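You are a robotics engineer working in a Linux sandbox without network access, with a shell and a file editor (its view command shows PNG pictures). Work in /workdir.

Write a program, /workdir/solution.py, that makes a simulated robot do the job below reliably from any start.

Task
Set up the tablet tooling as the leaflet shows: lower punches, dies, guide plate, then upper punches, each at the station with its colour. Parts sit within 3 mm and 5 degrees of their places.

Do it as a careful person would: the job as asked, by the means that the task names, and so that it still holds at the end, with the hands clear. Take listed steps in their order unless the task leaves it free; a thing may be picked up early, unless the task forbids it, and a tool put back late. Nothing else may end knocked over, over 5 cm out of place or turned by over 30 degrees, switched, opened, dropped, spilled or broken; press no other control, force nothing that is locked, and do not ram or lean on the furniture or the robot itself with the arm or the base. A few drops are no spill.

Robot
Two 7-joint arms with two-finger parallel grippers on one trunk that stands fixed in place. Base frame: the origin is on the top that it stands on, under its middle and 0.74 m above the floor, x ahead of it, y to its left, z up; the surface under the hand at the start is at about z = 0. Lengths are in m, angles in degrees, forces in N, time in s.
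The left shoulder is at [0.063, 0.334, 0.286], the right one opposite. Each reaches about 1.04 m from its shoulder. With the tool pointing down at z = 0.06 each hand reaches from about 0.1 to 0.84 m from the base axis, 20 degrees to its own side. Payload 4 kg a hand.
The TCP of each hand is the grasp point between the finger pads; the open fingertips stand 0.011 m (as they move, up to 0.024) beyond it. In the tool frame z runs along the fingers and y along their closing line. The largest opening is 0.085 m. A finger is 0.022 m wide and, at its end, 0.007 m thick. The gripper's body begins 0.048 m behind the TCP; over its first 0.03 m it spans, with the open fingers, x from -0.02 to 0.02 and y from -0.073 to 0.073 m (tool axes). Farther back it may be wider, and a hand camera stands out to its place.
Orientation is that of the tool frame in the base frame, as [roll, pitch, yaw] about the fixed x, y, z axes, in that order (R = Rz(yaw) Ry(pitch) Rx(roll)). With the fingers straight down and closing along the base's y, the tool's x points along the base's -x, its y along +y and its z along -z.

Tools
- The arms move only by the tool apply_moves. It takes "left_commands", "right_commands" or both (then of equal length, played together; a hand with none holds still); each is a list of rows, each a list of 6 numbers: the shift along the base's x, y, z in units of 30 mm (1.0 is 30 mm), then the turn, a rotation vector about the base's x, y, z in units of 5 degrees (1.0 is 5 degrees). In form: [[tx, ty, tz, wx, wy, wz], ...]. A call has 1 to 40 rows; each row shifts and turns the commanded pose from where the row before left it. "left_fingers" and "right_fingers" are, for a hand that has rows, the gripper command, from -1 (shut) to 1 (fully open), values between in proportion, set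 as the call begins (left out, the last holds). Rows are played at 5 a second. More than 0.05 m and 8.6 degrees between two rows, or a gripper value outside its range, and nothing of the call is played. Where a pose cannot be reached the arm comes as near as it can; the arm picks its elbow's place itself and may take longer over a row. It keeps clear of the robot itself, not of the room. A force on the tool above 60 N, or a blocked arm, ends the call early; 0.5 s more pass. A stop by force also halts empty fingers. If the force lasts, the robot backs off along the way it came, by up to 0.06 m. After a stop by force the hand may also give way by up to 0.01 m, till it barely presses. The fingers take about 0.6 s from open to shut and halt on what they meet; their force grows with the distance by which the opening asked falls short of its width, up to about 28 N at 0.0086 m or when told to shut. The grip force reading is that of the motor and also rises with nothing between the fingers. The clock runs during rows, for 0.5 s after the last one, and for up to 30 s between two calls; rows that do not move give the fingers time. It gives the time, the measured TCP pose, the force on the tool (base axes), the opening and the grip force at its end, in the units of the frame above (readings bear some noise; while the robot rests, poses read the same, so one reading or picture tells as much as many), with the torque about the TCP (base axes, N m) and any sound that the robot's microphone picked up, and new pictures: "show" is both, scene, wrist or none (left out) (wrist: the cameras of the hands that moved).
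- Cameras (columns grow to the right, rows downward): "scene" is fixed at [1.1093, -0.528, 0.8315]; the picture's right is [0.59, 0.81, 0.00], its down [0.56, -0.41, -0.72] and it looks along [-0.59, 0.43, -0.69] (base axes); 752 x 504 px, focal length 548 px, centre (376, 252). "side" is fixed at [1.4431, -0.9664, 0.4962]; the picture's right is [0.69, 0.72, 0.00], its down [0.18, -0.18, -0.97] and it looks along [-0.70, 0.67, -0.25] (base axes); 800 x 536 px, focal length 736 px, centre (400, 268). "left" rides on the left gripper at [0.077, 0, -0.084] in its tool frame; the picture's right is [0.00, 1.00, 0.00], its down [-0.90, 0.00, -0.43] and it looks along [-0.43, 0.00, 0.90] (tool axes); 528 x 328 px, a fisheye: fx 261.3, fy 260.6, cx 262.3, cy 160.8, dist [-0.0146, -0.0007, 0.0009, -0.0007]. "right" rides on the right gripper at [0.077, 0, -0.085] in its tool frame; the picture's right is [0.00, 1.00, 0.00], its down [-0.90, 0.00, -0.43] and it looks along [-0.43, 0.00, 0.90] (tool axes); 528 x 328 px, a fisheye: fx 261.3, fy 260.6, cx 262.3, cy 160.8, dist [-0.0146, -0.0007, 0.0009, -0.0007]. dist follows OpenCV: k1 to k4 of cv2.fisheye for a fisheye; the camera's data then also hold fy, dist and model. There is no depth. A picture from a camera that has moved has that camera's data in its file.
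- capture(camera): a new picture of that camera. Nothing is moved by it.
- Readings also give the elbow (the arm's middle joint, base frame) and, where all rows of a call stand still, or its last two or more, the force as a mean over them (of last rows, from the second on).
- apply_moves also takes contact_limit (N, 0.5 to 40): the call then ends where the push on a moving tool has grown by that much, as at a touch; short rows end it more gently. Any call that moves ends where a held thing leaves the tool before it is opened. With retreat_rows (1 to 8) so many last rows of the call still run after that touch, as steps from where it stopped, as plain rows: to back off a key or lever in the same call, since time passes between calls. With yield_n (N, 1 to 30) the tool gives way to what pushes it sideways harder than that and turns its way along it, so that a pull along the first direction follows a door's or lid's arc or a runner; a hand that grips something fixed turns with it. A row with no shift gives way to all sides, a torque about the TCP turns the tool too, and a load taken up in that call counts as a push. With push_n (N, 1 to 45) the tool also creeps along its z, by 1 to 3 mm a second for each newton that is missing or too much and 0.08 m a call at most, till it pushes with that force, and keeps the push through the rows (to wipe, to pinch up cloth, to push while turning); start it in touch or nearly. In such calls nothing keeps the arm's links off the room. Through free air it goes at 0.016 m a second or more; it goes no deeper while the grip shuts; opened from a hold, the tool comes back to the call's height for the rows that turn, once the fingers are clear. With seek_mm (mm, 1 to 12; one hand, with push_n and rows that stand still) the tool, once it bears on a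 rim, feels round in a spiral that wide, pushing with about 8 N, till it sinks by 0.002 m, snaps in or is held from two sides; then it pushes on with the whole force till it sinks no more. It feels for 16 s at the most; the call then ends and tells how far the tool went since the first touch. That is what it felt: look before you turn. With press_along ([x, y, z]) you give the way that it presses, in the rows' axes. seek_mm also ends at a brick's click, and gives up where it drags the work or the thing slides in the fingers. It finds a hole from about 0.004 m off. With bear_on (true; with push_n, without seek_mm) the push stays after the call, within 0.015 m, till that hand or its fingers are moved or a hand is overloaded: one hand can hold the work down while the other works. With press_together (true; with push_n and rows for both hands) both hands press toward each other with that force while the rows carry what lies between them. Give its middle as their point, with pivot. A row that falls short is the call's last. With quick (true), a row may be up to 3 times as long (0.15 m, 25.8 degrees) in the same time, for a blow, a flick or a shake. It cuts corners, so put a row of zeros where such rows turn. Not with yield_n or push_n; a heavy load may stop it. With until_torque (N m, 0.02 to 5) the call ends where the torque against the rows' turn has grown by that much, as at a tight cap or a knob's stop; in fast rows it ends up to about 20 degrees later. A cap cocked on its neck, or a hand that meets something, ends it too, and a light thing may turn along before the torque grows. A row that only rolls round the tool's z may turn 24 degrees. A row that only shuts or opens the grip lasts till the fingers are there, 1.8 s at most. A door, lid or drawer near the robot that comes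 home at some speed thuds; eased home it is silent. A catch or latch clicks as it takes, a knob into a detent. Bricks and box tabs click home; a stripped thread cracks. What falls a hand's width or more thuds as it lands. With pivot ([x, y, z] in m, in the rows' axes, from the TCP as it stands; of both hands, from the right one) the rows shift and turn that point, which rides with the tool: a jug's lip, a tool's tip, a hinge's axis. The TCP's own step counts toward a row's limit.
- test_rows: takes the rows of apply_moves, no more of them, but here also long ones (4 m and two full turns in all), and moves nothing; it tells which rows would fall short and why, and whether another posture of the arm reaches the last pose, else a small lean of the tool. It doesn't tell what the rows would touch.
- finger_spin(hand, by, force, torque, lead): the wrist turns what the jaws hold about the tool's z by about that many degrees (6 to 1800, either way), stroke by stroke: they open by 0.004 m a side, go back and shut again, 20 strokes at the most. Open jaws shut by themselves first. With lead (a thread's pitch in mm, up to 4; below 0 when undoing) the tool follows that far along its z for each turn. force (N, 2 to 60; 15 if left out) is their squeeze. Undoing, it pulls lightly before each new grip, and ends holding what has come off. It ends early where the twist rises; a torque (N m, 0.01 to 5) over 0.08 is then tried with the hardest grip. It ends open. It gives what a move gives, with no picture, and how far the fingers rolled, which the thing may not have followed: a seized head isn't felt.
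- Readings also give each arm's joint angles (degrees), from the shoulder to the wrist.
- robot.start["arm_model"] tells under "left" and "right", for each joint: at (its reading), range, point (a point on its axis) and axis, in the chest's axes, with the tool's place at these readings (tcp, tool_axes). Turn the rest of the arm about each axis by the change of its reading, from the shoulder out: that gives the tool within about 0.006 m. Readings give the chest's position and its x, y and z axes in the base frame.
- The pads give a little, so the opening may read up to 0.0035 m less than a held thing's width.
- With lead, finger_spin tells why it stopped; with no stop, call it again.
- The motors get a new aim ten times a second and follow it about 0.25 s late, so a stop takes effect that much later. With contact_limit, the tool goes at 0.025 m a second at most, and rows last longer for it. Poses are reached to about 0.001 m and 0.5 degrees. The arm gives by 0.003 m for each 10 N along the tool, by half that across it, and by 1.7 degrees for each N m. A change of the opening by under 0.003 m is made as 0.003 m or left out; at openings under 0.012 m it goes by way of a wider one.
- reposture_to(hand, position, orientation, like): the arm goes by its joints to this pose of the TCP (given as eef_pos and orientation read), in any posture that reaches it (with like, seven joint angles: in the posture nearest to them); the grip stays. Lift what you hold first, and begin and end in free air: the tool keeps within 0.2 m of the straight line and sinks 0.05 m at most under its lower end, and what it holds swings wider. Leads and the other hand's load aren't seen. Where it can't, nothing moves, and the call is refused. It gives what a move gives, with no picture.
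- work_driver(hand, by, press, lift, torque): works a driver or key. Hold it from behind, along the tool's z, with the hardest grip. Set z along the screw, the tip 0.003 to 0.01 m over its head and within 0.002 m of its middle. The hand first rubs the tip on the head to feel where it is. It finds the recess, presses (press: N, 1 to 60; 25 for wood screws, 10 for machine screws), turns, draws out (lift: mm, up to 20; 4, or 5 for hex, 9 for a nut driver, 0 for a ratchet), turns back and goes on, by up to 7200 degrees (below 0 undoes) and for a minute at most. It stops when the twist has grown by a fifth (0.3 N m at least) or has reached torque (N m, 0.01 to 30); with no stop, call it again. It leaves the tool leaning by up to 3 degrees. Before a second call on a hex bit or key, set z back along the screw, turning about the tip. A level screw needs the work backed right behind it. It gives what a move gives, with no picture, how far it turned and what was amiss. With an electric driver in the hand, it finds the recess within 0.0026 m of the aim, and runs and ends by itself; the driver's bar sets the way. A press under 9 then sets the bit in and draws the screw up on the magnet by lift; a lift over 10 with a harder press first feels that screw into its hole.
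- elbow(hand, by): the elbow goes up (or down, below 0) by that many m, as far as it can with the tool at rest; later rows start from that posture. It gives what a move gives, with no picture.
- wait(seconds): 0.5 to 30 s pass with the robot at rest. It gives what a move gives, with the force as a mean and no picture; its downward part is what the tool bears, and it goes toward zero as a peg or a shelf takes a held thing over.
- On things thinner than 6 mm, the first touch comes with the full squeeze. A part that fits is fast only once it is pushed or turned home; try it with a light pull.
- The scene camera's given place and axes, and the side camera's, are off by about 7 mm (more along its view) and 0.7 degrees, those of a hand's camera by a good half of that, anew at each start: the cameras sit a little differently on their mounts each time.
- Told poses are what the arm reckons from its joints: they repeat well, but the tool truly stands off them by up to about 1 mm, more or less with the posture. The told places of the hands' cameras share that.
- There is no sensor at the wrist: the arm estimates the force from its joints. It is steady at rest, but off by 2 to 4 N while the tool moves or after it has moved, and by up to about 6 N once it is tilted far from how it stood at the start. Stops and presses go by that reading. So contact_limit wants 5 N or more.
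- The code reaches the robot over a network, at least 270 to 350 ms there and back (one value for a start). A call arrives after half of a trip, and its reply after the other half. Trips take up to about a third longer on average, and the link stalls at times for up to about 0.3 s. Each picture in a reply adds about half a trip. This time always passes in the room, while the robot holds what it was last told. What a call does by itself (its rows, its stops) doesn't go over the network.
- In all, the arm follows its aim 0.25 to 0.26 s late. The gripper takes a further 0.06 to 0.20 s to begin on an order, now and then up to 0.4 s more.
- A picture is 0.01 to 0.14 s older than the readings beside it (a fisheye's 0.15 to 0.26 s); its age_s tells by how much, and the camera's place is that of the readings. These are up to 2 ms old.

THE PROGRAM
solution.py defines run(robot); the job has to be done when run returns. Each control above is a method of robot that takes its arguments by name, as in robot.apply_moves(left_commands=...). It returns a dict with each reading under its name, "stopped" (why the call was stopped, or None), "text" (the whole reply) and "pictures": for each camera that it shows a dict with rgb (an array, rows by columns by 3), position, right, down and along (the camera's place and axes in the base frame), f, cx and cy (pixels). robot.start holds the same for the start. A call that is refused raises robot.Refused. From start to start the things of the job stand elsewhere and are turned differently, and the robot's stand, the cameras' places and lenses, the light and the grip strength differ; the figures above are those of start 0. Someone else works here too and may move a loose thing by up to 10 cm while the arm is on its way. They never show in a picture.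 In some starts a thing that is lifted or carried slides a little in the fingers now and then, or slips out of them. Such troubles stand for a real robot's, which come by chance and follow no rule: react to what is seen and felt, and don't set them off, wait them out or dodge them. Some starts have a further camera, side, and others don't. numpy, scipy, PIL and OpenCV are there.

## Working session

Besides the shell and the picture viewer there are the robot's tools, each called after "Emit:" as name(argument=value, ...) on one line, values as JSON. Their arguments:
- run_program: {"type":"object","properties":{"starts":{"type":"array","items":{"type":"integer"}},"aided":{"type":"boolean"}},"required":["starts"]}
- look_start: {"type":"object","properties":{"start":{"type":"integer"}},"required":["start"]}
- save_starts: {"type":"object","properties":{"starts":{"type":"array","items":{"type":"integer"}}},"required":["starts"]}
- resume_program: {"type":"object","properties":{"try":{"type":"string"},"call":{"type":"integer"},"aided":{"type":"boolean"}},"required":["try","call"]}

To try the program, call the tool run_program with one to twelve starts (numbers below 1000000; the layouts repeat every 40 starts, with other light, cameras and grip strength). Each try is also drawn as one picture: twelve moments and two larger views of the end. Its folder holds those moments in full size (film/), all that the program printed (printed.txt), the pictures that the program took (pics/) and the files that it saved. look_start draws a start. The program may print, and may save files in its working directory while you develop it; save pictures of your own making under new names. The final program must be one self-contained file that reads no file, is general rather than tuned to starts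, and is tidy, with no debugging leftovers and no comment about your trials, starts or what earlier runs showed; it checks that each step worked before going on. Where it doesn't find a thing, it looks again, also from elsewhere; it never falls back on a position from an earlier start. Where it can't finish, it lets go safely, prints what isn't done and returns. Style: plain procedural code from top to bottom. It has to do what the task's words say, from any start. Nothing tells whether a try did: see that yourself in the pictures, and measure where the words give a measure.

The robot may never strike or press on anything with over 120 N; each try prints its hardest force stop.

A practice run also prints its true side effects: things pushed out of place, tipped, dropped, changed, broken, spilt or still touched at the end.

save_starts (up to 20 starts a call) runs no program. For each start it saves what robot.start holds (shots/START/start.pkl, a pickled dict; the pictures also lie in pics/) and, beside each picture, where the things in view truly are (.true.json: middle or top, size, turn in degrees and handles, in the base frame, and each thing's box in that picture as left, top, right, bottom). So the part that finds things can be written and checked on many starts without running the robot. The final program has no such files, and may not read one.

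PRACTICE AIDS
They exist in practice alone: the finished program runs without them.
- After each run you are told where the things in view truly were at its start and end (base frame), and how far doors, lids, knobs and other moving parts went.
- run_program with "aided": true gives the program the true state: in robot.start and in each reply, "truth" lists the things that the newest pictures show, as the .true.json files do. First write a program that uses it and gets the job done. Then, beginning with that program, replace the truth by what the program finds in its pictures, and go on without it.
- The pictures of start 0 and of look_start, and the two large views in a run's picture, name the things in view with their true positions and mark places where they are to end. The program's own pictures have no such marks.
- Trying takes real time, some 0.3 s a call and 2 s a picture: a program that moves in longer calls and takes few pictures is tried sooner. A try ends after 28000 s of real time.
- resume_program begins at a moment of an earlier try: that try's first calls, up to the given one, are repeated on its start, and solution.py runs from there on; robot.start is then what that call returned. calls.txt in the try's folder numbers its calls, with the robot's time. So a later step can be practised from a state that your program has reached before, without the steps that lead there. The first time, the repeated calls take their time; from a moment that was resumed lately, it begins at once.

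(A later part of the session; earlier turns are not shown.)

```bash
cd /workdir && cat src/d_plan.py
```

```text
# ----------------------------------------------------------------------------- planning

SPINS = np.arange(0, 360, 10)
RELEASE_ROOM = 0.008


def make_grip(lean, width, height, bite, cost):
    """A way to hold a part: the tool leans from its axis about the closing line, and the fingertips
    reach by bite beyond the axis at this height. Its hold is the tool's pose in the part's frame."""
    rotation = turn("y", lean) @ TOOL_DOWN
    return SimpleNamespace(width=width, cost=cost, hold=(height * UP + (bite - fingertip(width)) * rotation[:, 2], rotation))


def top_grips(part):
    width, depth = {"lower punch": (2 * part.bulk[-1, 0], 0.015), "die": (0.03, 0.0095),
                    "guide plate": (0.032, 0.017), "upper punch": (0.025, 0.018)}[part.kind]
    return [make_grip(lean, width, part.length - depth + 0.00008 * abs(lean), 0.0, abs(lean) / 9)
            for lean in (0, 8, -8, 15, -15, 22, -22, 30, -30, 38, -38)]


def side_grips(part, at_ends=False):
    """Grips across a punch or die: those that let the other hand take its top, or those at its very ends."""
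    heights = {"lower punch": ((0.018, 0.026, 0.01), (0.036, 0.063)), "die": ((0.009,), (0.015,)),
               "upper punch": ((0.047, 0.038, 0.056, 0.03, 0.062, 0.007), (0.072, 0.091, 0.096, 0.001))}[part.kind][at_ends]
    grips = []
    for (rank, height), lean, bite in itertools.product(enumerate(heights), (0, 14, -14, 28, -28), (0.007, 0.004)):
        width = 2 * max(radius for radius, foot, top in part.bulk if foot - 0.011 < height < top + 0.011)
        cost = 0.4 * rank + abs(lean) / 10 + (0.007 - bite) * 300
        grips += [make_grip(side * 90 + lean, width, height, bite - 0.00015 * abs(lean), cost) for side in (-1, 1)]
    return grips


def hold_poses(pose, hold, spins):
    """Tool poses that have this hold on a part at this pose, turned about its axis."""
    turned = pose[1] @ turn("z", spins)
    return pose[0] + turned @ hold[0], turned @ hold[1]


def way_out(rotations):
    """The most upward direction in which the fingers slide off what lies between them."""
    closing = rotations[..., 1]
    return unit(UP - closing[..., 2:] * closing)


def rate(job, hand, poses, width, opening, solids, rise):
    """What it costs to grip or let go at each of these tool poses and to rise from there; infinite where it cannot be."""
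    positions, rotations = poses
    joints, margins = inverse(job.arms[hand], np.stack([positions, positions + rise * UP,
                                                        positions + rise * way_out(rotations)]), rotations)
    margin = margins.min(0) - 99 * (abs(joints - joints[0]).max((0, 2)) > 60)
    able = margin > 0
    costs = np.full(len(positions), np.inf)
    if able.any():
        (points, room), shut = hand_points(opening), skin(finger_boxes(width), 0.006)
        points, room = np.vstack([points, shut]), np.r_[room, np.zeros(len(shut))]
        able[able] = clearance(ground_solids(job), positions[able], rotations[able], points[room < 0.005]) > 0.0012
        gaps = clearance(solids, positions[able], rotations[able], points, room)
        costs[able] = (np.where(gaps > 0.001, (0.008 - gaps).clip(0) ** 2 * 1.2e5, np.inf)
                       + (12 - margin[able]).clip(0) / 5 + abs(joints[0, able, 4:]).max(1) / 200)
    return costs


def seat_of(job, hand, part):
    """Where this arm reckons a part's place on the head to be."""
    stations = job.stations[hand]
    toward = stations["red"] - stations["middle"]
    return (stations.get(part.colour, stations["middle"]) * [1, 1, 0] + SEAT_HEIGHT[part.kind] * UP,
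            turn("z", np.degrees(np.arctan2(toward[1], toward[0]))))


def hover_height(part):
    """How far above its seat a part is brought before it is lowered."""
    return (0.205 if part.kind == "upper punch" else POST_TOP + 0.016) - SEAT_HEIGHT[part.kind]


def rate_seat(job, hand, part, hold, width, spins):
    """Rates seating a part with this hold. Gives the costs and how far above its seat it has to be let go."""
    seat = seat_of(job, hand, part)
    drop = max(0.0, HEAD_TOP + 0.002 - place(compose(seat, hold), skin(finger_boxes(width), 1))[:, 2].min())
    solids = [solid for solid in standing_solids(job, part) if abs(solid[0][2] + solid[2][2] - HEAD_TOP) > 1e-6]
    poses = hold_poses(raised(seat, drop), hold, spins)
    return rate(job, hand, poses, width, width + RELEASE_ROOM, solids, hover_height(part) - drop), drop


def choose_grasp(job, part, pose, hands, grips, solids, to_seat, across=None):
    """The cheapest grasp on a part at this pose, or None. With to_seat it must also serve to seat the part;
    across is the closing line of a hand that holds it already."""
    best = SimpleNamespace(cost=np.inf)
    for grip, hand in itertools.product(sorted(grips, key=lambda grip: grip.cost), hands):
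        if grip.cost + 0.8 > best.cost:
            break
        poses = hold_poses(pose, grip.hold, SPINS)
        extra = grip.cost + (3 * abs(poses[1][..., 1] @ across) if across is not None else 0.0)
        extra = extra + np.where(poses[1][:, 2, 2] < -0.74, 16 * poses[1][:, 2, 1] ** 2, np.inf)
        if to_seat:
            onward = rate_seat(job, hand, part, grip.hold, grip.width, SPINS)[0]
            extra += np.tile(onward.reshape(4, -1).min(0), 4) if part.kind == "guide plate" else onward.min()
        for room, dearer in ((0.022, 0.0), (0.014, 0.6), (0.008, 2.0)):
            useful = extra + dearer < best.cost - 0.3
            if not useful.any():
                break
            costs = np.full(len(SPINS), np.inf)
            costs[useful] = rate(job, hand, (poses[0][useful], poses[1][useful]), grip.width, grip.width + room,
                                 solids, 0.12 if across is None else 0.035) + extra[useful] + dearer
            k = np.argmin(costs)
            if costs[k] < best.cost:
                best = SimpleNamespace(cost=costs[k], hand=hand, width=grip.width, opening=grip.width + room,
                                       hold=compose((np.zeros(3), turn("z", SPINS[k])), grip.hold))
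    return best if np.isfinite(best.cost) else None


def plan_for(job, part):
    """How to take a part from where it is: to seat it, to pass it on, or only to shift it to a better place."""
    solids = standing_solids(job, part)
    if tilt_of(part.pose) < 50:
        ways = (("seat", top_grips(part), 0), ("shift", top_grips(part), 20))
    elif part.kind != "guide plate":
        ways = (("pass", side_grips(part), 10), ("shift", side_grips(part, at_ends=True), 20))
    else:
        ways = ()
    for purpose, grips, trouble in ways:
        plan = choose_grasp(job, part, part.pose, HANDS, grips, solids, purpose == "seat")
        if plan:
            plan.purpose, plan.cost = purpose, plan.cost + trouble
            return plan
    return None


def choose_handover(job, part, giver):
    """Tool poses at which the giver can hold a part upright in the air for the other hand to take, the best first."""
    taker, width = other_hand(giver), job.grip_width[giver]
    solids = standing_solids(job, part)
    inward = unit(np.array([0.6, -job.arms[giver].mirror, 0.0]))
    options = []
    for x, y, z in itertools.product((0.38, 0.45, 0.52, 0.59), np.arange(-0.16, 0.17, 0.08), (0.17, 0.22)):
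        pose = np.array([x, y, z]), np.eye(3)
        if distance_to(solids, pose[0][None])[0] < 0.04 or np.linalg.norm((pose[0] - job.kit[0])[:2]) < 0.13:
            continue
        poses = hold_poses(pose, invert(job.in_hand[giver]), SPINS)
        facing = np.flatnonzero(poses[1][..., 2] @ inward > 0.6)
        poses = poses[0][facing], poses[1][facing]
        costs = rate(job, giver, poses, width, FULL_OPENING, solids, 0.02) + 3 * (1 - poses[1][..., 2] @ inward)
        costs += 8 * (z + abs(y) + abs(x - job.kit[0][0]) / 2)
        options += [(cost, position, rotation) for cost, position, rotation in zip(costs, *poses) if np.isfinite(cost)]
    for _, *tool in sorted(options, key=lambda option: option[0])[:40]:
        if clearance(solids, tool[0][None], tool[1][None], *hand_points(FULL_OPENING))[0] < 0.02:
            continue
        plan = choose_grasp(job, part, compose(tool, job.in_hand[giver]), [taker], top_grips(part),
                            solids + hand_solids(tool, width + 0.024), True, tool[1][:, 1])
        if plan and plan.cost < 5:
            yield tuple(tool)


def choose_rest(job, part, hand, upright):
    """The tool pose at which a held part stands or lies on a free patch of the board, or None."""
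    solids, hold = standing_solids(job, part), invert(job.in_hand[hand])
    spots = place(job.kit, [(x, y, BOARD_TOP) for x in np.arange(-0.06, 0.11, 0.02) for y in np.arange(-0.32, 0.33, 0.02)])
    free = distance_to(solids, spots + 0.012 * UP).clip(0, 0.07)
    best = np.inf, None
    for k in np.argsort(0.04 * np.linalg.norm(spots - job.kit[0], axis=1) - free)[:12]:
        rotation = np.eye(3)
        if not upright:
            rotation = turn("y", 90) @ max(turn("z", SPINS), key=lambda spun: (spun @ hold[1])[0, 2])
        origin = -rotation @ (part.length / 2 * UP) * [1, 1, 0]
        origin[2] = -(part_points(part) @ rotation.T)[:, 2].min()
        poses = hold_poses((spots[k], np.eye(3)), compose((origin, rotation), hold), SPINS)
        costs = rate(job, hand, (poses[0] + 0.002 * UP, poses[1]), job.grip_width[hand], job.grip_width[hand] + 0.02, solids, 0.12)
        costs += 100 * (0.035 - clearance(solids, *poses, place(job.in_hand[hand], part_points(part)))).clip(0)
        if costs.min() < best[0] - 0.3:
            best = costs.min(), (poses[0][np.argmin(costs)], poses[1][np.argmin(costs)])
    return best[1]
```

```bash
cd /workdir && cat src/e_act.py src/z_run.py dev/wrap.py dev/build.py
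```

```text
# ------------------------------------------------------------------------------ actions

TOUCH = 8.0


def go(job, hand, pose):
    if not travel(job, hand, pose):
        raise Mishap("no clear way for the arm")


def backed(pose, distance):
    return pose[0] + distance * way_out(pose[1]), pose[1]


def middle_of(part):
    return place(part.pose, part.length / 2 * UP)


def nearer_hand(job, point):
    return min(HANDS, key=lambda hand: np.linalg.norm(job.arms[hand].shoulder - point))


def find_again(job, parts, near):
    """Searches for lost parts: round this point, then over the whole board, then over the table beyond it."""
    for part in parts:
        part.pose = None
    rounds = [[near * [1, 1, 0] + 0.05 * around(bearing) for bearing in (0, 120, 240)]] if near is not None else []
    rounds += [place(job.kit, [(x, y, 0.0) for y in np.arange(-0.39, 0.4, 0.13) for x in (-0.05, 0.13)]),
               place(job.kit, [(x, y, 0.0) for y in (-0.55, -0.43, 0.43, 0.55) for x in (-0.2, -0.04, 0.12)]
                     + [(0.22, y, 0.0) for y in np.arange(-0.3, 0.31, 0.15)])]
    views = []
    for targets in rounds:
        for hand in HANDS:
            for target in targets:
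                if nearer_hand(job, target) == hand:
                    park(job, other_hand(hand))
                    views += look(job, hand, target, 0.28, slant=24, unlike=views[-2:])
        search(job, views, [part for part in parts if not part.pose])
        if all(part.pose for part in parts):
            return


def locate(job, hand, part):
    """Measures a loose part from close by and checks that its neighbours are still there. Gives the views."""
    park(job, other_hand(hand))
    views = []
    for _ in range(1 if tilt_of(part.pose) < 1 else 2):
        views += look(job, hand, middle_of(part), 0.19, slant=32, unlike=views)
    if not views:
        raise Mishap("no view of it")
    merit, pose = refine(job, part, part.pose, views)
    trace_note("locate", part, merit, pose)
    if merit < FAIR_MATCH:
        raise Mishap("it is not where it was seen")
    part.pose = pose
    lost = []
    for other in job.parts:
        if other is not part and other.pose and not other.seated and np.linalg.norm(middle_of(other) - middle_of(part)) < 0.13:
            traces = [trace(other, other.pose, view, surroundings(job, other), 0.003) for view in views]
            if sum(t.length[t.coloured].sum() for t in traces) > 50 and refine(job, other, other.pose, views)[0] < 0.3:
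                lost.append(other)
    if lost:
        print("neighbours lost", [other.name for other in lost])
        find_again(job, lost, middle_of(part))
    return views


def approach(job, part, plan, views, giver=None):
    """Brings the open fingers round a part, with a last look on the way."""
    hand, tool = plan.hand, compose(part.pose, plan.hold)
    set_fingers(job, hand, plan.opening)
    way, tips = way_out(tool[1]), place(tool, fingertip(plan.opening) * UP)
    low = ((place(part.pose, part_points(part)) - tips) @ way).max() + 0.016
    go(job, hand, backed(tool, max(low + 0.012, (LOOSE_TOP + 0.022 - tips[2]) / way[2])))
    if not slide(job, hand, backed(tool, low)):
        raise Mishap("the hand was stopped above it")
    last = [photograph(job, hand)]
    merit, pose = refine(job, part, part.pose, last + views)
    check = fit_part(part, pose, last, surroundings(job, part), (0.001,) * 3 + (1,) * 3, (0.002,))[0]
    trace_note("last look %.2f" % check, part, merit, pose)
    if check < 0.33 or np.linalg.norm(place(pose, part.band) - place(part.pose, part.band)) > 0.005:
        raise Mishap("it has moved")
    part.pose = pose
    tool = compose(pose, plan.hold)
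    depth = -clearance(ground_solids(job), tool[0][None], tool[1][None], skin(finger_boxes(plan.width), 0.006))[0]
    tool = raised(tool, max(0.0, depth + 0.001))
    if not (slide(job, hand, backed(tool, low)) and slide(job, hand, tool, contact_limit=TOUCH)):
        if np.linalg.norm(tool_pose(job, hand)[0] - tool[0]) > 0.003:
            raise Mishap("the fingers met something on the way down")


def grip(job, part, plan):
    """Shuts the fingers on a part and notes how it lies between them."""
    hand = plan.hand
    width = set_fingers(job, hand, 0.0)
    trace_note("grip %.1f of %.1f" % (width * 1000, plan.width * 1000), part, 0, part.pose)
    if not -0.0045 < width - plan.width < 0.0025:
        raise Mishap("the fingers did not shut on it")
    position, rotation = compose(invert(tool_pose(job, hand)), part.pose)
    squared = Rotation.align_vectors([rotation[:, 2] * [1, 0, 1]], [rotation[:, 2]])[0].as_matrix() @ rotation
    pinch = place(plan.hold, fingertip(plan.width) * UP) * UP
    job.in_hand[hand] = place((position, rotation), pinch) * [1, 0, 1] - squared @ pinch, squared
    job.held[hand], job.grip_width[hand] = part, width


def take(job, part, plan, views):
    approach(job, part, plan, views)
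    grip(job, part, plan)
    lowest = place(part.pose, part_points(part))[:, 2].min()
    hand = plan.hand
    if not (slide(job, hand, raised(job.commanded[hand], 0.015), 0.04)
            and slide(job, hand, raised(job.commanded[hand], max(0.02, LOOSE_TOP - lowest)))):
        raise Mishap("it could not be lifted")


def let_go(job, hand, room):
    job.held[hand] = None
    set_fingers(job, hand, job.grip_width[hand] + 0.0015 + room)


def pass_over(job, part, giver):
    """Turns a part upright in the air and has the other hand take it by its top."""
    taker = other_hand(giver)
    if not any(travel(job, giver, tool) for tool in itertools.islice(choose_handover(job, part, giver), 4)):
        raise Mishap("no place to pass it on")
    views = [photograph(job, giver)]
    measure_in_hand(job, giver, views)
    views = []
    for _ in range(2):
        views += look(job, taker, place(part.pose, (part.length - 0.02) * UP), 0.18, slant=45, unlike=views)
    merit, pose = refine(job, part, part.pose, views)
    trace_note("offered", part, merit, pose)
    if merit < 0.33:
        raise Mishap("it is not seen in the other hand")
    job.in_hand[giver] = compose(invert(tool_pose(job, giver)), pose)
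    part.pose, offer = pose, tool_pose(job, giver)
    solids = standing_solids(job, part) + hand_solids(offer, job.grip_width[giver] + 0.024)
    plan = choose_grasp(job, part, pose, [taker], top_grips(part), solids, True, offer[1][:, 1])
    if not plan:
        raise Mishap("the other hand cannot take it")
    approach(job, part, plan, views)
    grip(job, part, plan)
    let_go(job, giver, 0.022)
    offer = job.commanded[giver]
    if not (slide(job, giver, (offer[0] - 0.06 * offer[1][:, 2], offer[1])) and park(job, giver)):
        raise Mishap("the first hand could not draw back")


def set_down(job, part, hand):
    """Puts a held part on a free patch of the board."""
    tool = choose_rest(job, part, hand, upright=job.in_hand[hand][1][2, 2] < -0.7)
    if not tool or not travel(job, hand, raised(tool, LOOSE_TOP + 0.01)):
        raise Unfinished(f"there is no room to put the {part.name} down")
    slide(job, hand, raised(tool, 0.03))
    slide(job, hand, raised(tool, -0.003), contact_limit=TOUCH)
    let_go(job, hand, 0.02)
    slide(job, hand, backed(job.commanded[hand], 0.12))


def measure_in_hand(job, hand, views):
    """Corrects for a part's having slid or turned between the fingers."""
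    part, tool = job.held[hand], tool_pose(job, hand)
    solids = surroundings(job, part)
    fits = [fit_part(part, raised(part.pose, -sunk), views, solids, (0.002, 0.0003, 0.004, 0.3, 3, 2), frame=tool[1])
            for sunk in (0.0, 0.008)]
    merit, pose = max(fits, key=lambda fit: fit[0])
    trace_note("in hand", part, merit, pose)
    if merit < 0.33:
        raise Mishap("it does not sit right in the fingers")
    part.pose, job.in_hand[hand] = pose, compose(invert(tool), pose)


def seating_pose(job, hand, part):
    """The tool pose at which to let a held part go, and how far above its seat it is then."""
    hold = invert(job.in_hand[hand])
    spins = SPINS[::9] if part.kind == "guide plate" else SPINS
    costs, drop = rate_seat(job, hand, part, hold, job.grip_width[hand] + 0.001, spins)
    poses = hold_poses(raised(seat_of(job, hand, part), drop), hold, spins)
    costs += (Rotation.from_matrix(poses[1] @ tool_pose(job, hand)[1].T).magnitude()
              * (3 if np.linalg.norm((poses[0][0] - tool_pose(job, hand)[0])[:2]) < 0.03 else 0.1))
    if not np.isfinite(costs.min()):
        raise Mishap("it cannot be seated as it is held")
    return (poses[0][np.argmin(costs)], poses[1][np.argmin(costs)]), drop


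def seat(job, part, hand):
    """Carries a held part over its place, lowers it in, lets go and feels whether it is home."""
    tool, drop = seating_pose(job, hand, part)
    go(job, hand, raised(tool, hover_height(part) - drop))
    measure_in_hand(job, hand, [photograph(job, hand)])
    tool, drop = seating_pose(job, hand, part)
    mouth = {"lower punch": HEAD_TOP + 0.004, "die": HEAD_TOP + 0.004, "guide plate": POST_TOP,
             "upper punch": 0.143}[part.kind] + 0.006 - SEAT_HEIGHT[part.kind] - drop
    if not (slide(job, hand, raised(tool, hover_height(part) - drop)) and slide(job, hand, raised(tool, mouth))):
        raise Mishap("the way down to its place was blocked")
    aim = raised(tool, 0.0 if drop else -0.003)
    for nudge in [np.zeros(3)] + list(0.0013 * around([0, 180, 90, 270])) + list(0.0026 * around(np.arange(30, 360, 60))):
        if nudge.any():
            slide(job, hand, raised((tool[0] + nudge, tool[1]), short + 0.005), 0.04)
        slide(job, hand, (aim[0] + nudge, aim[1]), contact_limit=TOUCH + 2)
        short = tool_pose(job, hand)[0][2] - tool[0][2]
        trace_note("lowered, short %.1f drop %.1f F %s" % (short * 1000, drop * 1000, job.reading[hand + "_ft_force"]), part, 0, part.pose)
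        if short < 0.003:
            break
    else:
        slide(job, hand, raised(tool, hover_height(part) - drop))
        raise Mishap("it does not go in")
    let_go(job, hand, RELEASE_ROOM)
    feel_home(job, part, hand)


def feel_home(job, part, hand):
    """Touches the top of a part that was let go at its place. It is seated if the top is at the right height."""
    home = seat_of(job, hand, part)
    rotation, top = job.commanded[hand][1], place(home, part.length * UP)
    lean = np.arccos(min(1.0, -rotation[2, 2]))
    touch = top + min(part.bulk[-1, 0] - 0.001, 0.011 * np.cos(lean)) * np.tan(lean) * UP - fingertip(0.0) * rotation[:, 2], rotation
    clear = place(part.pose, part.length * UP)[2] - top[2] + 0.012
    slide(job, hand, raised(job.commanded[hand], touch[0][2] + clear - job.commanded[hand][0][2]))
    set_fingers(job, hand, 0.0)
    slide(job, hand, raised(touch, clear))
    met = not slide(job, hand, raised(touch, -0.009), contact_limit=TOUCH)
    proud = tool_pose(job, hand)[0][2] - touch[0][2]
    part.pose = raised(home, max(proud, 0.0))
    trace_note("felt %s %.1f" % (met, proud * 1000), part, 0, part.pose)
    slide(job, hand, raised(touch, max(hover_height(part) / 2, 0.05)))
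    if not met or proud < -0.004:
        raise Mishap("it is not at its place")
    part.seated = proud < 0.003
    if part.seated:
        part.pose = home


def recover(job, part):
    """Gets both hands empty and clear after a mishap, and finds the part anew."""
    for hand in HANDS:
        if not job.held[hand]:
            pose = tool_pose(job, hand)
            job.commanded[hand] = pose
            if job.reading[hand + "_width"] < 0.04:
                set_fingers(job, hand, job.reading[hand + "_width"] + 0.012)
            if pose[0][2] < 0.2:
                slide(job, hand, backed(pose, min(0.12, 0.22 - pose[0][2])))
            elif job.held[other_hand(hand)]:
                slide(job, hand, (pose[0] - 0.06 * pose[1][:, 2], pose[1]))
                park(job, hand)
    for hand in HANDS:
        if job.held[hand]:
            set_down(job, part, hand)
    find_again(job, [part], middle_of(part) if part.pose else None)


def install(job, part, plan):
    """One attempt to bring a part from where it is to its seat, or at least to a better place."""
    views = locate(job, plan.hand, part)
    hand, plan = plan.hand, plan_for(job, part)
    if not plan:
        raise Mishap("there is no room to grip it")
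    if plan.hand != hand:
        views = locate(job, plan.hand, part)
    trace_note("plan %s %s %.1f" % (plan.purpose, plan.hand, plan.cost), part, 0, part.pose)
    take(job, part, plan, views)
    if plan.purpose == "shift":
        set_down(job, part, plan.hand)
    elif plan.purpose == "pass":
        pass_over(job, part, plan.hand)
        seat(job, part, other_hand(plan.hand))
    else:
        seat(job, part, plan.hand)


def trace_note(*what):
    pass


# ------------------------------------------------------------------------------ the job

ATTEMPTS = 7


def new_job(robot):
    job = SimpleNamespace(robot=robot, reading=robot.start, kit=None, stations={},
                          parts=[make_part(kind, colour) for kind in SEAT_HEIGHT
                                 for colour in (["black"] if kind == "guide plate" else HUES)],
                          arms={hand: read_arm(robot.start, hand) for hand in HANDS},
                          mount={hand: (np.zeros(3), np.eye(3)) for hand in HANDS},
                          held=dict.fromkeys(HANDS), in_hand={}, grip_width={})
    job.commanded = {hand: tool_pose(job, hand) for hand in HANDS}
    return job


def do_step(job, kind):
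    """Seats all parts of one kind, the easiest first."""
    while waiting := [part for part in job.parts if part.kind == kind and not part.seated]:
        plans = [(plan_for(job, part), part) for part in waiting if part.pose and part.attempts < ATTEMPTS]
        plans = [(plan, part) for plan, part in plans if plan]
        if not plans:
            if min(part.attempts for part in waiting) >= ATTEMPTS:
                raise Unfinished(f"the {waiting[0].name} could not be seated")
            for part in waiting:
                part.attempts += 3
            find_again(job, waiting, None)
            continue
        plan, part = min(plans, key=lambda pair: pair[0].cost + 3 * pair[1].attempts)
        part.attempts += 1
        try:
            install(job, part, plan)
        except Mishap as mishap:
            print(f"{part.name}: {mishap}")
            recover(job, part)


def run(robot):
    job = new_job(robot)
    try:
        search(job, find_head(job), job.parts)
        if missing := [part for part in job.parts if not part.pose]:
            find_again(job, missing, None)
        for kind in SEAT_HEIGHT:
            do_step(job, kind)
    except Unfinished as reason:
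        print(f"Stopped: {reason}.")
    for hand in HANDS:
        park(job, hand)
    undone = [part.name for part in job.parts if not part.seated]
    print("Not done: " + ", ".join(undone) if undone else "The tooling is set up.")


# ---- development wrapper: records every call
import pickle as _pk, time as _tm, traceback as _tb, sys as _sys
_run=run
_S={'n':0,'t':0,'truth':{},'log':None}
_print=print
def print(*a):
    _print('[%d]'%_S['n'],*a); _log(*a)
def _log(*a):
    _S['log'].write('[%d t=%.0f] '%(_S['n'],_S['t'])+' '.join(map(str,a))+'\n'); _S['log'].flush()
def trace_note(what,part,merit,pose):
    t=_S['truth'].get(part.name); c=place(pose,part.length/2*UP); old=place(part.pose,part.length/2*UP) if part.pose else c
    _log('   ',part.name,what,'m=%.2f'%merit if merit else '','at',np.round(c*1e3,1),'tilt %.1f'%tilt_of(pose),'moved',np.round((c-old)*1e3,1),
         ('ERR %s tilt %d (%d)'%(np.round((c-t[0]['centre'])*1e3,1),t[0]['tilt'],t[1])) if t else '')
class _Rec:
    def __init__(s,robot):
        s._r=robot; s.Refused=robot.Refused; s.start=robot.start; s.f=open('rec.pkl','wb'); _S['log']=open('log.txt','w'); _S['n']=0; s._save('start',{},robot.start)
    def _save(s,name,kw,r):
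        if isinstance(r,dict):
            for t in r.get('truth') or []:
                if name=='capture': _S['truth'][t['name'].replace('punch guide','guide')]=(t,_S['n'])
            _S['t']=r.get('clock',_S['t'])
            if r.get('pictures'):
                r=dict(r); r['pictures']={c:dict(p,rgb=cv2.imencode('.png',p['rgb'])[1]) for c,p in r['pictures'].items()}
        _pk.dump((name,kw,r),s.f); s.f.flush()
    def __getattr__(s,name):
        def call(**kw):
            _S['n']+=1
            try: r=getattr(s._r,name)(**kw)
            except s.Refused as e:
                _log('REFUSED',name,str(e)[:300]); s._save(name,kw,str(e)); raise
            s._save(name,kw,r)
            extra=[l for l in r['text'].split('\n') if l and not l.startswith(('left_','right_','chest','clock','left joints','right joints')) and name!='capture']
            extra=[e for e in extra if 'changed by as much' not in e]
            if extra: _log(name,[e[:200] for e in extra])
            return r
        return call
def run(robot):
    t=_tm.time(); c=_tm.process_time()
    _run(_Rec(robot))
    print('real %.0f cpu %.0f'%(_tm.time()-t,_tm.process_time()-c))
import glob,sys
s=''.join(open(f).read() for f in sorted(glob.glob('/workdir/src/*.py')))
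open('/workdir/dev/main.py','w').write(s)
for a in sys.argv[1:]:
    if a.startswith('exp='): s+='\n\n'+open('/workdir/dev/exp_%s.py'%a[4:]).read()
if 'dev' in sys.argv: s+=open('/workdir/dev/wrap.py').read()
if 'only' not in sys.argv: open('/workdir/solution.py','w').write(s)
```

Emit:
run_program(starts=[12,0], aided=true)

```text
start 12: the program ran to its end; ended at 754 s after 357 calls; force stops 0; side effects: none; picture: runs/009_start12/film.png
truly, at the start (base frame, m): red lower punch middle [0.645, -0.175, 0.044], turned 90.0 degrees; red die middle [0.525, -0.103, 0.02], turned 90.0 degrees; red upper punch middle [0.525, 0.46, 0.057], turned 90.0 degrees; yellow lower punch middle [0.638, -0.008, 0.044], turned 7.0 degrees; yellow die middle [0.524, -0.314, 0.011], turned 133.0 degrees; yellow upper punch middle [0.573, 0.304, 0.057], turned 0.0 degrees; green lower punch middle [0.704, -0.215, 0.044], turned -13.0 degrees; green die middle [0.578, -0.02, 0.02], turned -157.0 degrees; green upper punch middle [0.51, 0.257, 0.057], turned 20.0 degrees; blue lower punch middle [0.645, -0.125, 0.044], turned 90.0 degrees; blue die middle [0.576, -0.173, 0.02], turned -169.0 degrees; blue upper punch middle [0.61, 0.417, 0.057], turned 14.0 degrees; punch guide plate middle [0.672, 0.286, 0.028], turned 178.0 degrees; tooling leaflet middle [0.249, 0.045, 0.133], turned 101.0 degrees; tooling head middle [0.565, 0.125, 0.074], turned 90.0 degrees; tooling kit board middle [0.585, 0.125, 0.028], turned 90.0 degrees
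truly, at the end (base frame, m): red lower punch middle [0.592, 0.098, 0.056], turned 179.0 degrees; red die middle [0.592, 0.098, 0.086], turned 122.0 degrees; red upper punch middle [0.592, 0.098, 0.138], turned 87.0 degrees; yellow lower punch middle [0.592, 0.153, 0.056], turned 167.0 degrees; yellow die middle [0.592, 0.152, 0.086], turned 86.0 degrees; yellow upper punch middle [0.592, 0.152, 0.138], turned 14.0 degrees; green lower punch middle [0.538, 0.152, 0.056], turned -53.0 degrees; green die middle [0.538, 0.152, 0.086], turned 150.0 degrees; green upper punch middle [0.538, 0.152, 0.138], turned -40.0 degrees; blue lower punch middle [0.538, 0.098, 0.056], turned 169.0 degrees; blue die middle [0.538, 0.098, 0.086], turned -97.0 degrees; blue upper punch middle [0.538, 0.098, 0.139], turned 19.0 degrees; punch guide plate middle [0.565, 0.125, 0.146], turned -180.0 degrees
[212] yellow die: it has moved
[357] The tooling is set up.
[357] real 1021 cpu 50

start 0: the program ran to its end; ended at 803 s after 387 calls; force stops 0; side effects: none; picture: runs/009_start0/film.png
truly, at the start (base frame, m): red lower punch middle [0.712, -0.312, 0.01], turned 95.0 degrees; red die middle [0.54, -0.269, 0.02], turned 164.0 degrees; red upper punch middle [0.538, 0.343, 0.019], turned -38.0 degrees; yellow lower punch middle [0.665, -0.184, 0.044], turned -98.0 degrees; yellow die middle [0.507, -0.414, 0.017], turned -80.0 degrees; yellow upper punch middle [0.432, 0.222, 0.057], turned 162.0 degrees; green lower punch middle [0.605, -0.435, 0.035], turned -24.0 degrees; green die middle [0.452, -0.165, 0.02], turned 165.0 degrees; green upper punch middle [0.462, 0.089, 0.057], turned 108.0 degrees; blue lower punch middle [0.657, -0.236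, 0.044], turned 165.0 degrees; blue die middle [0.543, -0.322, 0.02], turned -63.0 degrees; blue upper punch middle [0.475, 0.255, 0.057], turned 90.0 degrees; punch guide plate middle [0.579, 0.205, 0.028], turned -93.0 degrees; tooling leaflet middle [0.25, -0.069, 0.133], turned 95.0 degrees; tooling head middle [0.515, -0.025, 0.074], turned 90.0 degrees; tooling kit board middle [0.535, -0.025, 0.028], turned 90.0 degrees
truly, at the end (base frame, m): red lower punch middle [0.542, -0.051, 0.056], turned -56.0 degrees; red die middle [0.542, -0.051, 0.086], turned 150.0 degrees; red upper punch middle [0.542, -0.051, 0.138], turned 18.0 degrees; yellow lower punch middle [0.542, 0.002, 0.056], turned -128.0 degrees; yellow die middle [0.542, 0.002, 0.086], turned 51.0 degrees; yellow upper punch middle [0.542, 0.002, 0.138], turned 170.0 degrees; green lower punch middle [0.488, 0.002, 0.056], turned -31.0 degrees; green die middle [0.488, 0.002, 0.086], turned -150.0 degrees; green upper punch middle [0.488, 0.002, 0.138], turned 105.0 degrees; blue lower punch middle [0.488, -0.052, 0.056], turned -172.0 degrees; blue die middle [0.488, -0.052, 0.086], turned 0.0 degrees; blue upper punch middle [0.488, -0.052, 0.138], turned 125.0 degrees; punch guide plate middle [0.515, -0.025, 0.146], turned -89.0 degrees
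[387] The tooling is set up.
[387] real 1141 cpu 55
```

```bash
cd /workdir && cat runs/009_start0/log.txt | cut -c1-230
```

```text
[46 t=143]     blue lower punch locate m=0.70 at [ 656.4 -236.3   44. ] tilt 0.0 moved [-0.  -0.2  0. ] ERR [-0.6 -0.3  0. ] tilt 0 (46)
[46 t=143]     blue lower punch plan seat right 1.4  at [ 656.4 -236.3   44. ] tilt 0.0 moved [0. 0. 0.] ERR [-0.6 -0.3  0. ] tilt 0 (46)
[50 t=149]     blue lower punch last look 0.74 m=0.75 at [ 656.5 -236.2   44. ] tilt 0.0 moved [0.1 0.1 0. ] ERR [-0.5 -0.2  0. ] tilt 0 (50)
[53 t=156]     blue lower punch grip 15.6 of 16.0  at [ 656.5 -236.2   44. ] tilt 0.0 moved [0. 0. 0.] ERR [-0.5 -0.2  0. ] tilt 0 (50)
[57 t=161]     blue lower punch in hand m=0.71 at [487.2 -51.9 188.4] tilt 0.2 moved [-0.4 -0.2 -1.5] ERR [-0.8 -0.9 -0.6] tilt 0 (57)
[60 t=168]     blue lower punch lowered, short 0.1 drop 13.6 F [-0.4, 0.1, -0.4]  at [487.7 -52.   69.7] tilt 0.2 moved [0. 0. 0.] ERR [  -0.3   -1.  -119.3] tilt 0 (57)
[65 t=177]     blue lower punch felt True -0.8  at [487.7 -51.7  56. ] tilt 0.0 moved [0. 0. 0.] ERR [  -0.3   -0.7 -133. ] tilt 0 (57)
[68 t=184]     green lower punch locate m=0.66 at [ 604.  -434.9   35. ] tilt 0.0 moved [-0.3  0.2 -0. ] ERR [-1.   0.1 -0. ] tilt 0 (68)
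[68 t=184]     green lower punch plan seat right 1.5  at [ 604.  -434.9   35. ] tilt 0.0 moved [0. 0. 0.] ERR [-1.   0.1 -0. ] tilt 0 (68)
[72 t=192]     green lower punch last look 0.73 m=0.73 at [ 603.9 -434.7   35. ] tilt 0.0 moved [-0.1  0.2  0. ] ERR [-1.1  0.3  0. ] tilt 0 (72)
[75 t=199]     green lower punch grip 12.0 of 12.0  at [ 603.9 -434.7   35. ] tilt 0.0 moved [0. 0. 0.] ERR [-1.1  0.3  0. ] tilt 0 (72)
[80 t=208]     green lower punch in hand m=0.71 at [487.2   2.2 188.3] tilt 0.9 moved [-0.6  0.1 -1.3] ERR [-1.8  0.2 -1.7] tilt 0 (80)
[83 t=215]     green lower punch lowered, short -0.3 drop 14.1 F [0.0, 0.9, 1.7]  at [487.6   2.1  69.7] tilt 0.2 moved [0. 0. 0.] ERR [-1.400e+00  1.000e-01 -1.203e+02] tilt 0 (80)
[88 t=224]     green lower punch felt True -0.8  at [487.7   2.1  56. ] tilt 0.0 moved [0. 0. 0.] ERR [-1.30e+00  1.00e-01 -1.34e+02] tilt 0 (80)
[92 t=230]     yellow lower punch locate m=0.64 at [ 664.  -183.2   44. ] tilt 0.0 moved [-0.3  0.9  0. ] ERR [-1.   0.8  0. ] tilt 0 (92)
[92 t=230]     yellow lower punch plan seat right 1.6  at [ 664.  -183.2   44. ] tilt 0.0 moved [0. 0. 0.] ERR [-1.   0.8  0. ] tilt 0 (92)
[96 t=241]     yellow lower punch last look 0.71 m=0.67 at [ 664.5 -183.9   44.2] tilt 0.0 moved [ 0.5 -0.7  0.2] ERR [-0.5  0.1  0.2] tilt 0 (96)
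[99 t=247]     yellow lower punch grip 10.0 of 10.0  at [ 664.5 -183.9   44.2] tilt 0.0 moved [0. 0. 0.] ERR [-0.5  0.1  0.2] tilt 0 (96)
[103 t=254]     yellow lower punch in hand m=0.72 at [5.402e+02 2.000e-01 1.868e+02] tilt 2.7 moved [-1.2 -2.2 -3.2] ERR [-1.8 -1.8 -3.2] tilt 0 (103)
[106 t=261]     yellow lower punch lowered, short 4.5 drop 13.3 F [-0.5, -0.5, -0.2]  at [541.4   1.2  73.8] tilt 0.2 moved [0. 0. 0.] ERR [  -0.6   -0.8 -116.2] tilt 0 (103)
[108 t=264]     yellow lower punch lowered, short 9.2 drop 13.3 F [1.0, 0.9, -2.1]  at [542.    0.9  78.5] tilt 0.2 moved [0. 0. 0.] ERR [   0.    -1.1 -111.5] tilt 0 (103)
[110 t=267]     yellow lower punch lowered, short 0.4 drop 13.3 F [2.6, -0.5, 2.4]  at [5.398e+02 3.000e-01 6.970e+01] tilt 0.3 moved [0. 0. 0.] ERR [  -2.2   -1.7 -120.3] tilt 0 (103)
[115 t=276]     yellow lower punch felt True -0.6  at [541.4   2.   56. ] tilt 0.0 moved [0. 0. 0.] ERR [  -0.6    0.  -134. ] tilt 0 (103)
[120 t=285]     red lower punch locate m=0.74 at [ 710.5 -312.9    7.1] tilt 88.9 moved [-0.5 -0.2 -1.2] ERR [-1.5 -0.9 -2.9] tilt 90 (120)
[120 t=285]     red lower punch plan pass right 11.2  at [ 710.5 -312.9    7.1] tilt 88.9 moved [0. 0. 0.] ERR [-1.5 -0.9 -2.9] tilt 90 (120)
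[124 t=292]     red lower punch last look 0.79 m=0.78 at [ 710.4 -312.6    7.8] tilt 89.4 moved [-0.1  0.3  0.7] ERR [-1.6 -0.6 -2.2] tilt 90 (124)
[127 t=298]     red lower punch grip 18.8 of 19.6  at [ 710.4 -312.6    7.8] tilt 89.4 moved [0. 0. 0.] ERR [-1.6 -0.6 -2.2] tilt 90 (124)
[130 t=302] REFUSED reposture_to it found no way there; nothing moved
[133 t=314]     red lower punch in hand m=0.79 at [ 520.1 -156.7  251.8] tilt 4.4 moved [ 0.4  3.5 -3. ] ERR [ 0.1  4.3 -4.2] tilt 1 (133)
[137 t=323]     red lower punch offered m=0.63 at [ 519.8 -161.3  256.3] tilt 3.3 moved [-0.3 -4.8  4.5] ERR [-0.2  0.7  0.3] tilt 1 (137)
[141 t=334]     red lower punch last look 0.69 m=0.72 at [ 519.6 -161.7  256.5] tilt 0.4 moved [-0.2 -0.4  0.3] ERR [-0.4 -0.7  0.5] tilt 1 (141)
[144 t=340]     red lower punch grip 8.0 of 8.0  at [ 519.8 -161.3  256.3] tilt 3.3 moved [0. 0. 0.] ERR [-0.2 -0.3  0.3] tilt 1 (141)
[149 t=358]     red lower punch in hand m=0.77 at [542.3 -49.6 187.1] tilt 0.6 moved [ 0.1  1.9 -2.4] ERR [ 0.3  2.4 -1.9] tilt 2 (149)
[152 t=365]     red lower punch lowered, short -1.0 drop 14.7 F [2.4, 2.3, 3.3]  at [541.9 -51.   69.7] tilt 0.3 moved [0. 0. 0.] ERR [-1.000e-01  1.000e+00 -1.193e+02] tilt 2 (149)
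[157 t=374]     red lower punch felt True -0.9  at [541.6 -51.8  56. ] tilt 0.0 moved [0. 0. 0.] ERR [  -0.4    0.2 -133. ] tilt 2 (149)
[160 t=379]     green die locate m=0.78 at [ 452.  -164.9   20. ] tilt 0.0 moved [ 0.3 -0.2 -0. ] ERR [-0.   0.1  0. ] tilt 0 (160)
[160 t=379]     green die plan seat left 0.6  at [ 452.  -164.9   20. ] tilt 0.0 moved [0. 0. 0.] ERR [-0.   0.1  0. ] tilt 0 (160)
[164 t=385]     green die last look 0.78 m=0.77 at [ 452.  -165.2   19.9] tilt 0.0 moved [ 0.  -0.3 -0.1] ERR [ 0.  -0.2 -0.1] tilt 0 (164)
[167 t=390]     green die grip 29.2 of 30.0  at [ 452.  -165.2   19.9] tilt 0.0 moved [0. 0. 0.] ERR [ 0.  -0.2 -0.1] tilt 0 (164)
[172 t=398]     green die in hand m=0.81 at [487.7   2.  165.3] tilt 0.2 moved [-0.2  0.  -0.8] ERR [-0.3  0.  -0.7] tilt 0 (172)
[175 t=403]     green die lowered, short -0.3 drop 2.5 F [0.4, -0.4, 0.5]  at [487.8   1.9  88.3] tilt 0.1 moved [0. 0. 0.] ERR [ -0.2  -0.1 -77.7] tilt 0 (172)
[180 t=411]     green die felt True -0.5  at [487.9   1.9  86. ] tilt 0.0 moved [0. 0. 0.] ERR [ -0.1  -0.1 -80. ] tilt 0 (172)
[186 t=426]     yellow die locate m=0.85 at [ 506.2 -413.6   17.2] tilt 32.2 moved [ 0.3 -0.2  1.8] ERR [-0.8  0.4  0.2] tilt 31 (186)
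[186 t=426]     yellow die plan seat right 0.6  at [ 506.2 -413.6   17.2] tilt 32.2 moved [0. 0. 0.] ERR [-0.8  0.4  0.2] tilt 31 (186)
[190 t=433]     yellow die last look 0.77 m=0.82 at [ 506.1 -413.7   16.8] tilt 31.3 moved [-0.  -0.1 -0.4] ERR [-0.9  0.3 -0.2] tilt 31 (190)
[193 t=439]     yellow die grip 30.0 of 30.0  at [ 506.1 -413.7   16.8] tilt 31.3 moved [0. 0. 0.] ERR [-0.9  0.3 -0.2] tilt 31 (190)
[198 t=448]     yellow die in hand m=0.81 at [541.2   2.5 166. ] tilt 1.1 moved [0.4 0.3 0.2] ERR [ 0.2 -0.5  0. ] tilt 2 (198)
[201 t=453]     yellow die lowered, short -0.4 drop 3.8 F [0.8, 1.2, 0.0]  at [541.5   2.2  89.5] tilt 0.2 moved [0. 0. 0.] ERR [  0.5  -0.8 -76.5] tilt 2 (198)
[206 t=462]     yellow die felt True -0.7  at [541.4   2.   86. ] tilt 0.0 moved [0. 0. 0.] ERR [  0.4  -1.  -80. ] tilt 2 (198)
[210 t=468]     red die locate m=0.86 at [ 539.7 -268.8   20. ] tilt 0.0 moved [ 0.1 -0.1  0.1] ERR [-0.3  0.2  0. ] tilt 0 (210)
[210 t=468]     red die plan seat right 2.2  at [ 539.7 -268.8   20. ] tilt 0.0 moved [0. 0. 0.] ERR [-0.3  0.2  0. ] tilt 0 (210)
[214 t=475]     red die last look 0.88 m=0.88 at [ 539.5 -269.    20. ] tilt 0.0 moved [-0.2 -0.2 -0.1] ERR [-0.5 -0.  -0. ] tilt 0 (214)
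[217 t=481]     red die grip 29.2 of 30.0  at [ 539.5 -269.    20. ] tilt 0.0 moved [0. 0. 0.] ERR [-0.5 -0.  -0. ] tilt 0 (214)
[221 t=488]     red die in hand m=0.79 at [540.8 -51.9 166.4] tilt 0.7 moved [ 0.  -0.4  0.8] ERR [-0.2  0.1  0.4] tilt 0 (221)
[224 t=493]     red die lowered, short -0.8 drop 4.0 F [1.8, 0.0, 1.8]  at [541.4 -52.1  89.2] tilt 0.2 moved [0. 0. 0.] ERR [  0.4  -0.1 -76.8] tilt 0 (221)
[229 t=502]     red die felt True -0.4  at [541.4 -51.7  86. ] tilt 0.0 moved [0. 0. 0.] ERR [  0.4   0.3 -80. ] tilt 0 (221)
[232 t=506]     blue die locate m=0.82 at [ 542.6 -321.3   20. ] tilt 0.0 moved [0.1 0.4 0.1] ERR [-0.4  0.7  0. ] tilt 0 (232)
[232 t=506]     blue die plan seat right 0.6  at [ 542.6 -321.3   20. ] tilt 0.0 moved [0. 0. 0.] ERR [-0.4  0.7  0. ] tilt 0 (232)
[236 t=514]     blue die last look 0.81 m=0.83 at [ 542.4 -321.7   20.3] tilt 0.0 moved [-0.2 -0.4  0.3] ERR [-0.6  0.3  0.3] tilt 0 (236)
[239 t=520]     blue die grip 29.2 of 30.0  at [ 542.4 -321.7   20.3] tilt 0.0 moved [0. 0. 0.] ERR [-0.6  0.3  0.3] tilt 0 (236)
[243 t=526]     blue die in hand m=0.76 at [487.7 -51.2 165.5] tilt 0.2 moved [ 0.8  0.1 -0.5] ERR [-0.3 -1.2 -0.5] tilt 0 (243)
[246 t=531]     blue die lowered, short -0.4 drop 2.6 F [2.5, -1.7, 1.2]  at [488.3 -51.7  88.2] tilt 0.1 moved [0. 0. 0.] ERR [  0.3  -1.7 -77.8] tilt 0 (243)
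[251 t=540]     blue die felt True -0.7  at [487.7 -51.7  86. ] tilt 0.0 moved [0. 0. 0.] ERR [ -0.3  -1.7 -80. ] tilt 0 (243)
[255 t=548]     guide plate locate m=0.79 at [578.5 205.   27.8] tilt 0.0 moved [ 0.1  0.6 -0.1] ERR [-0.5 -0.  -0.2] tilt 0 (255)
[255 t=548]     guide plate plan seat left 0.6  at [578.5 205.   27.8] tilt 0.0 moved [0. 0. 0.] ERR [-0.5 -0.  -0.2] tilt 0 (255)
[259 t=555]     guide plate last look 0.79 m=0.79 at [578.7 204.8  27.6] tilt 0.0 moved [ 0.2 -0.2 -0.2] ERR [-0.3 -0.2 -0.4] tilt 0 (259)
[262 t=561]     guide plate grip 31.2 of 32.0  at [578.7 204.8  27.6] tilt 0.0 moved [0. 0. 0.] ERR [-0.3 -0.2 -0.4] tilt 0 (259)
[267 t=568]     guide plate in hand m=0.68 at [515.8 -24.7 172.9] tilt 1.3 moved [ 0.8  0.6 -0.9] ERR [-0.2 -0.7 -1.1] tilt 0 (267)
[270 t=573]     guide plate lowered, short -1.2 drop 0.0 F [-0.5, 0.5, 2.3]  at [515.3 -24.7 144.8] tilt 0.2 moved [0. 0. 0.] ERR [ -0.7  -0.7 -29.2] tilt 0 (267)
[275 t=583]     guide plate felt True -0.5  at [514.7 -25.  146. ] tilt 0.0 moved [0. 0. 0.] ERR [ -1.3  -1.  -28. ] tilt 0 (267)
[278 t=588]     yellow upper punch locate m=0.62 at [432.4 222.   56.5] tilt 0.0 moved [0.6 0.3 0.2] ERR [ 0.4  0.  -0.5] tilt 0 (278)
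[278 t=588]     yellow upper punch plan seat left 0.6  at [432.4 222.   56.5] tilt 0.0 moved [0. 0. 0.] ERR [ 0.4  0.  -0.5] tilt 0 (278)
[282 t=593]     yellow upper punch last look 0.72 m=0.70 at [432.5 222.1  56.5] tilt 0.0 moved [ 0.  0. -0.] ERR [ 0.5  0.1 -0.5] tilt 0 (282)
[285 t=600]     yellow upper punch grip 24.4 of 25.0  at [432.5 222.1  56.5] tilt 0.0 moved [0. 0. 0.] ERR [ 0.5  0.1 -0.5] tilt 0 (282)
[289 t=607]     yellow upper punch in hand m=0.76 at [541.2   2.1 250.7] tilt 1.3 moved [-0.3  0.1 -1.7] ERR [ 0.2  0.1 -1.3] tilt 0 (289)
[292 t=614]     yellow upper punch lowered, short -1.7 drop 0.0 F [-0.1, 0.2, 1.4]  at [542.    2.1 136.8] tilt 0.4 moved [0. 0. 0.] ERR [ 1.000e+00  1.000e-01 -1.152e+02] tilt 0 (289)
[297 t=622]     yellow upper punch felt True -0.6  at [541.6   1.9 138.5] tilt 0.0 moved [0. 0. 0.] ERR [ 6.000e-01 -1.000e-01 -1.135e+02] tilt 0 (289)
[300 t=628]     blue upper punch locate m=0.62 at [475.2 254.8  56.5] tilt 0.0 moved [0.5 0.  0.1] ERR [ 0.2 -0.2 -0.5] tilt 0 (300)
[300 t=628]     blue upper punch plan seat left 0.6  at [475.2 254.8  56.5] tilt 0.0 moved [0. 0. 0.] ERR [ 0.2 -0.2 -0.5] tilt 0 (300)
[304 t=633]     blue upper punch last look 0.73 m=0.71 at [475.1 255.   56.5] tilt 0.0 moved [-0.1  0.2 -0. ] ERR [ 0.1 -0.  -0.5] tilt 0 (304)
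[307 t=640]     blue upper punch grip 24.4 of 25.0  at [475.1 255.   56.5] tilt 0.0 moved [0. 0. 0.] ERR [ 0.1 -0.  -0.5] tilt 0 (304)
[312 t=649]     blue upper punch in hand m=0.77 at [487.4 -52.7 249.8] tilt 1.2 moved [-0.2 -0.3 -2.5] ERR [-0.6 -0.7 -3.2] tilt 0 (312)
[315 t=656]     blue upper punch lowered, short -2.8 drop 0.0 F [0.7, 0.9, 0.7]  at [488.2 -52.3 135.7] tilt 0.2 moved [0. 0. 0.] ERR [   0.2   -0.3 -117.3] tilt 0 (312)
[320 t=664]     blue upper punch felt True -0.5  at [487.9 -51.8 138.5] tilt 0.0 moved [0. 0. 0.] ERR [-1.000e-01  2.000e-01 -1.145e+02] tilt 0 (312)
[323 t=669]     green upper punch locate m=0.59 at [462.   89.4  56.5] tilt 0.0 moved [0.  0.7 0.2] ERR [-0.   0.4 -0.5] tilt 0 (323)
[323 t=669]     green upper punch plan seat left 0.6  at [462.   89.4  56.5] tilt 0.0 moved [0. 0. 0.] ERR [-0.   0.4 -0.5] tilt 0 (323)
[327 t=678]     green upper punch last look 0.73 m=0.67 at [462.   89.1  56.3] tilt 0.0 moved [ 0.1 -0.3 -0.2] ERR [ 0.   0.1 -0.7] tilt 0 (327)
[330 t=684]     green upper punch grip 24.8 of 25.0  at [462.   89.1  56.3] tilt 0.0 moved [0. 0. 0.] ERR [ 0.   0.1 -0.7] tilt 0 (327)
[335 t=691]     green upper punch in hand m=0.78 at [487.5   1.9 249.8] tilt 0.9 moved [-0.   0.4 -2.3] ERR [-0.5 -0.1 -2.2] tilt 0 (335)
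[338 t=698]     green upper punch lowered, short -2.4 drop 0.0 F [1.6, 1.5, 3.3]  at [487.9   2.3 136.1] tilt 0.0 moved [0. 0. 0.] ERR [-1.000e-01  3.000e-01 -1.159e+02] tilt 0 (335)
[343 t=706]     green upper punch felt True -0.5  at [487.9   1.9 138.5] tilt 0.0 moved [0. 0. 0.] ERR [-1.000e-01 -1.000e-01 -1.135e+02] tilt 0 (335)
[348 t=716]     red upper punch locate m=0.70 at [537.9 343.1  18. ] tilt 85.8 moved [0.2 0.6 0.5] ERR [-0.1  0.1 -1. ] tilt 87 (348)
[348 t=716]     red upper punch plan pass left 11.3  at [537.9 343.1  18. ] tilt 85.8 moved [0. 0. 0.] ERR [-0.1  0.1 -1. ] tilt 87 (348)
[352 t=730]     red upper punch last look 0.68 m=0.71 at [537.8 343.2  17.9] tilt 86.4 moved [-0.   0.1 -0.1] ERR [-0.2  0.2 -1.1] tilt 87 (352)
[355 t=737]     red upper punch grip 18.4 of 19.6  at [537.8 343.2  17.9] tilt 86.4 moved [0. 0. 0.] ERR [-0.2  0.2 -1.1] tilt 87 (352)
[360 t=747]     red upper punch in hand m=0.66 at [379.9  -2.6 220. ] tilt 0.5 moved [-0.6 -2.9  2.3] ERR [-1.1 -3.6  2. ] tilt 0 (360)
[364 t=757]     red upper punch offered m=0.63 at [378.2  -0.  215.1] tilt 0.2 moved [-1.7  2.6 -4.7] ERR [-2.8 -1.  -2.9] tilt 0 (364)
[368 t=764]     red upper punch last look 0.73 m=0.72 at [379.1   0.7 216.7] tilt 0.4 moved [0.9 0.7 1.6] ERR [-1.9 -0.3 -1.3] tilt 0 (368)
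[371 t=770]     red upper punch grip 24.4 of 25.0  at [378.2   0.  215.1] tilt 0.1 moved [0. 0. 0.] ERR [-2.8 -1.  -2.9] tilt 0 (368)
[377 t=782]     red upper punch in hand m=0.76 at [542.6 -51.5 252.6] tilt 1.5 moved [0.9 0.  0.5] ERR [-1.4 -0.5 -2.4] tilt 1 (377)
[380 t=789]     red upper punch lowered, short -1.8 drop 0.0 F [0.2, -0.2, 3.2]  at [541.3 -51.9 136.7] tilt 0.2 moved [0. 0. 0.] ERR [  -2.7   -0.9 -118.3] tilt 1 (377)
[385 t=798]     red upper punch felt True -0.9  at [541.4 -51.7 138.5] tilt 0.0 moved [0. 0. 0.] ERR [  -2.6   -0.7 -116.5] tilt 1 (377)
[387 t=803] The tooling is set up.
[387 t=803] real 1141 cpu 55
```

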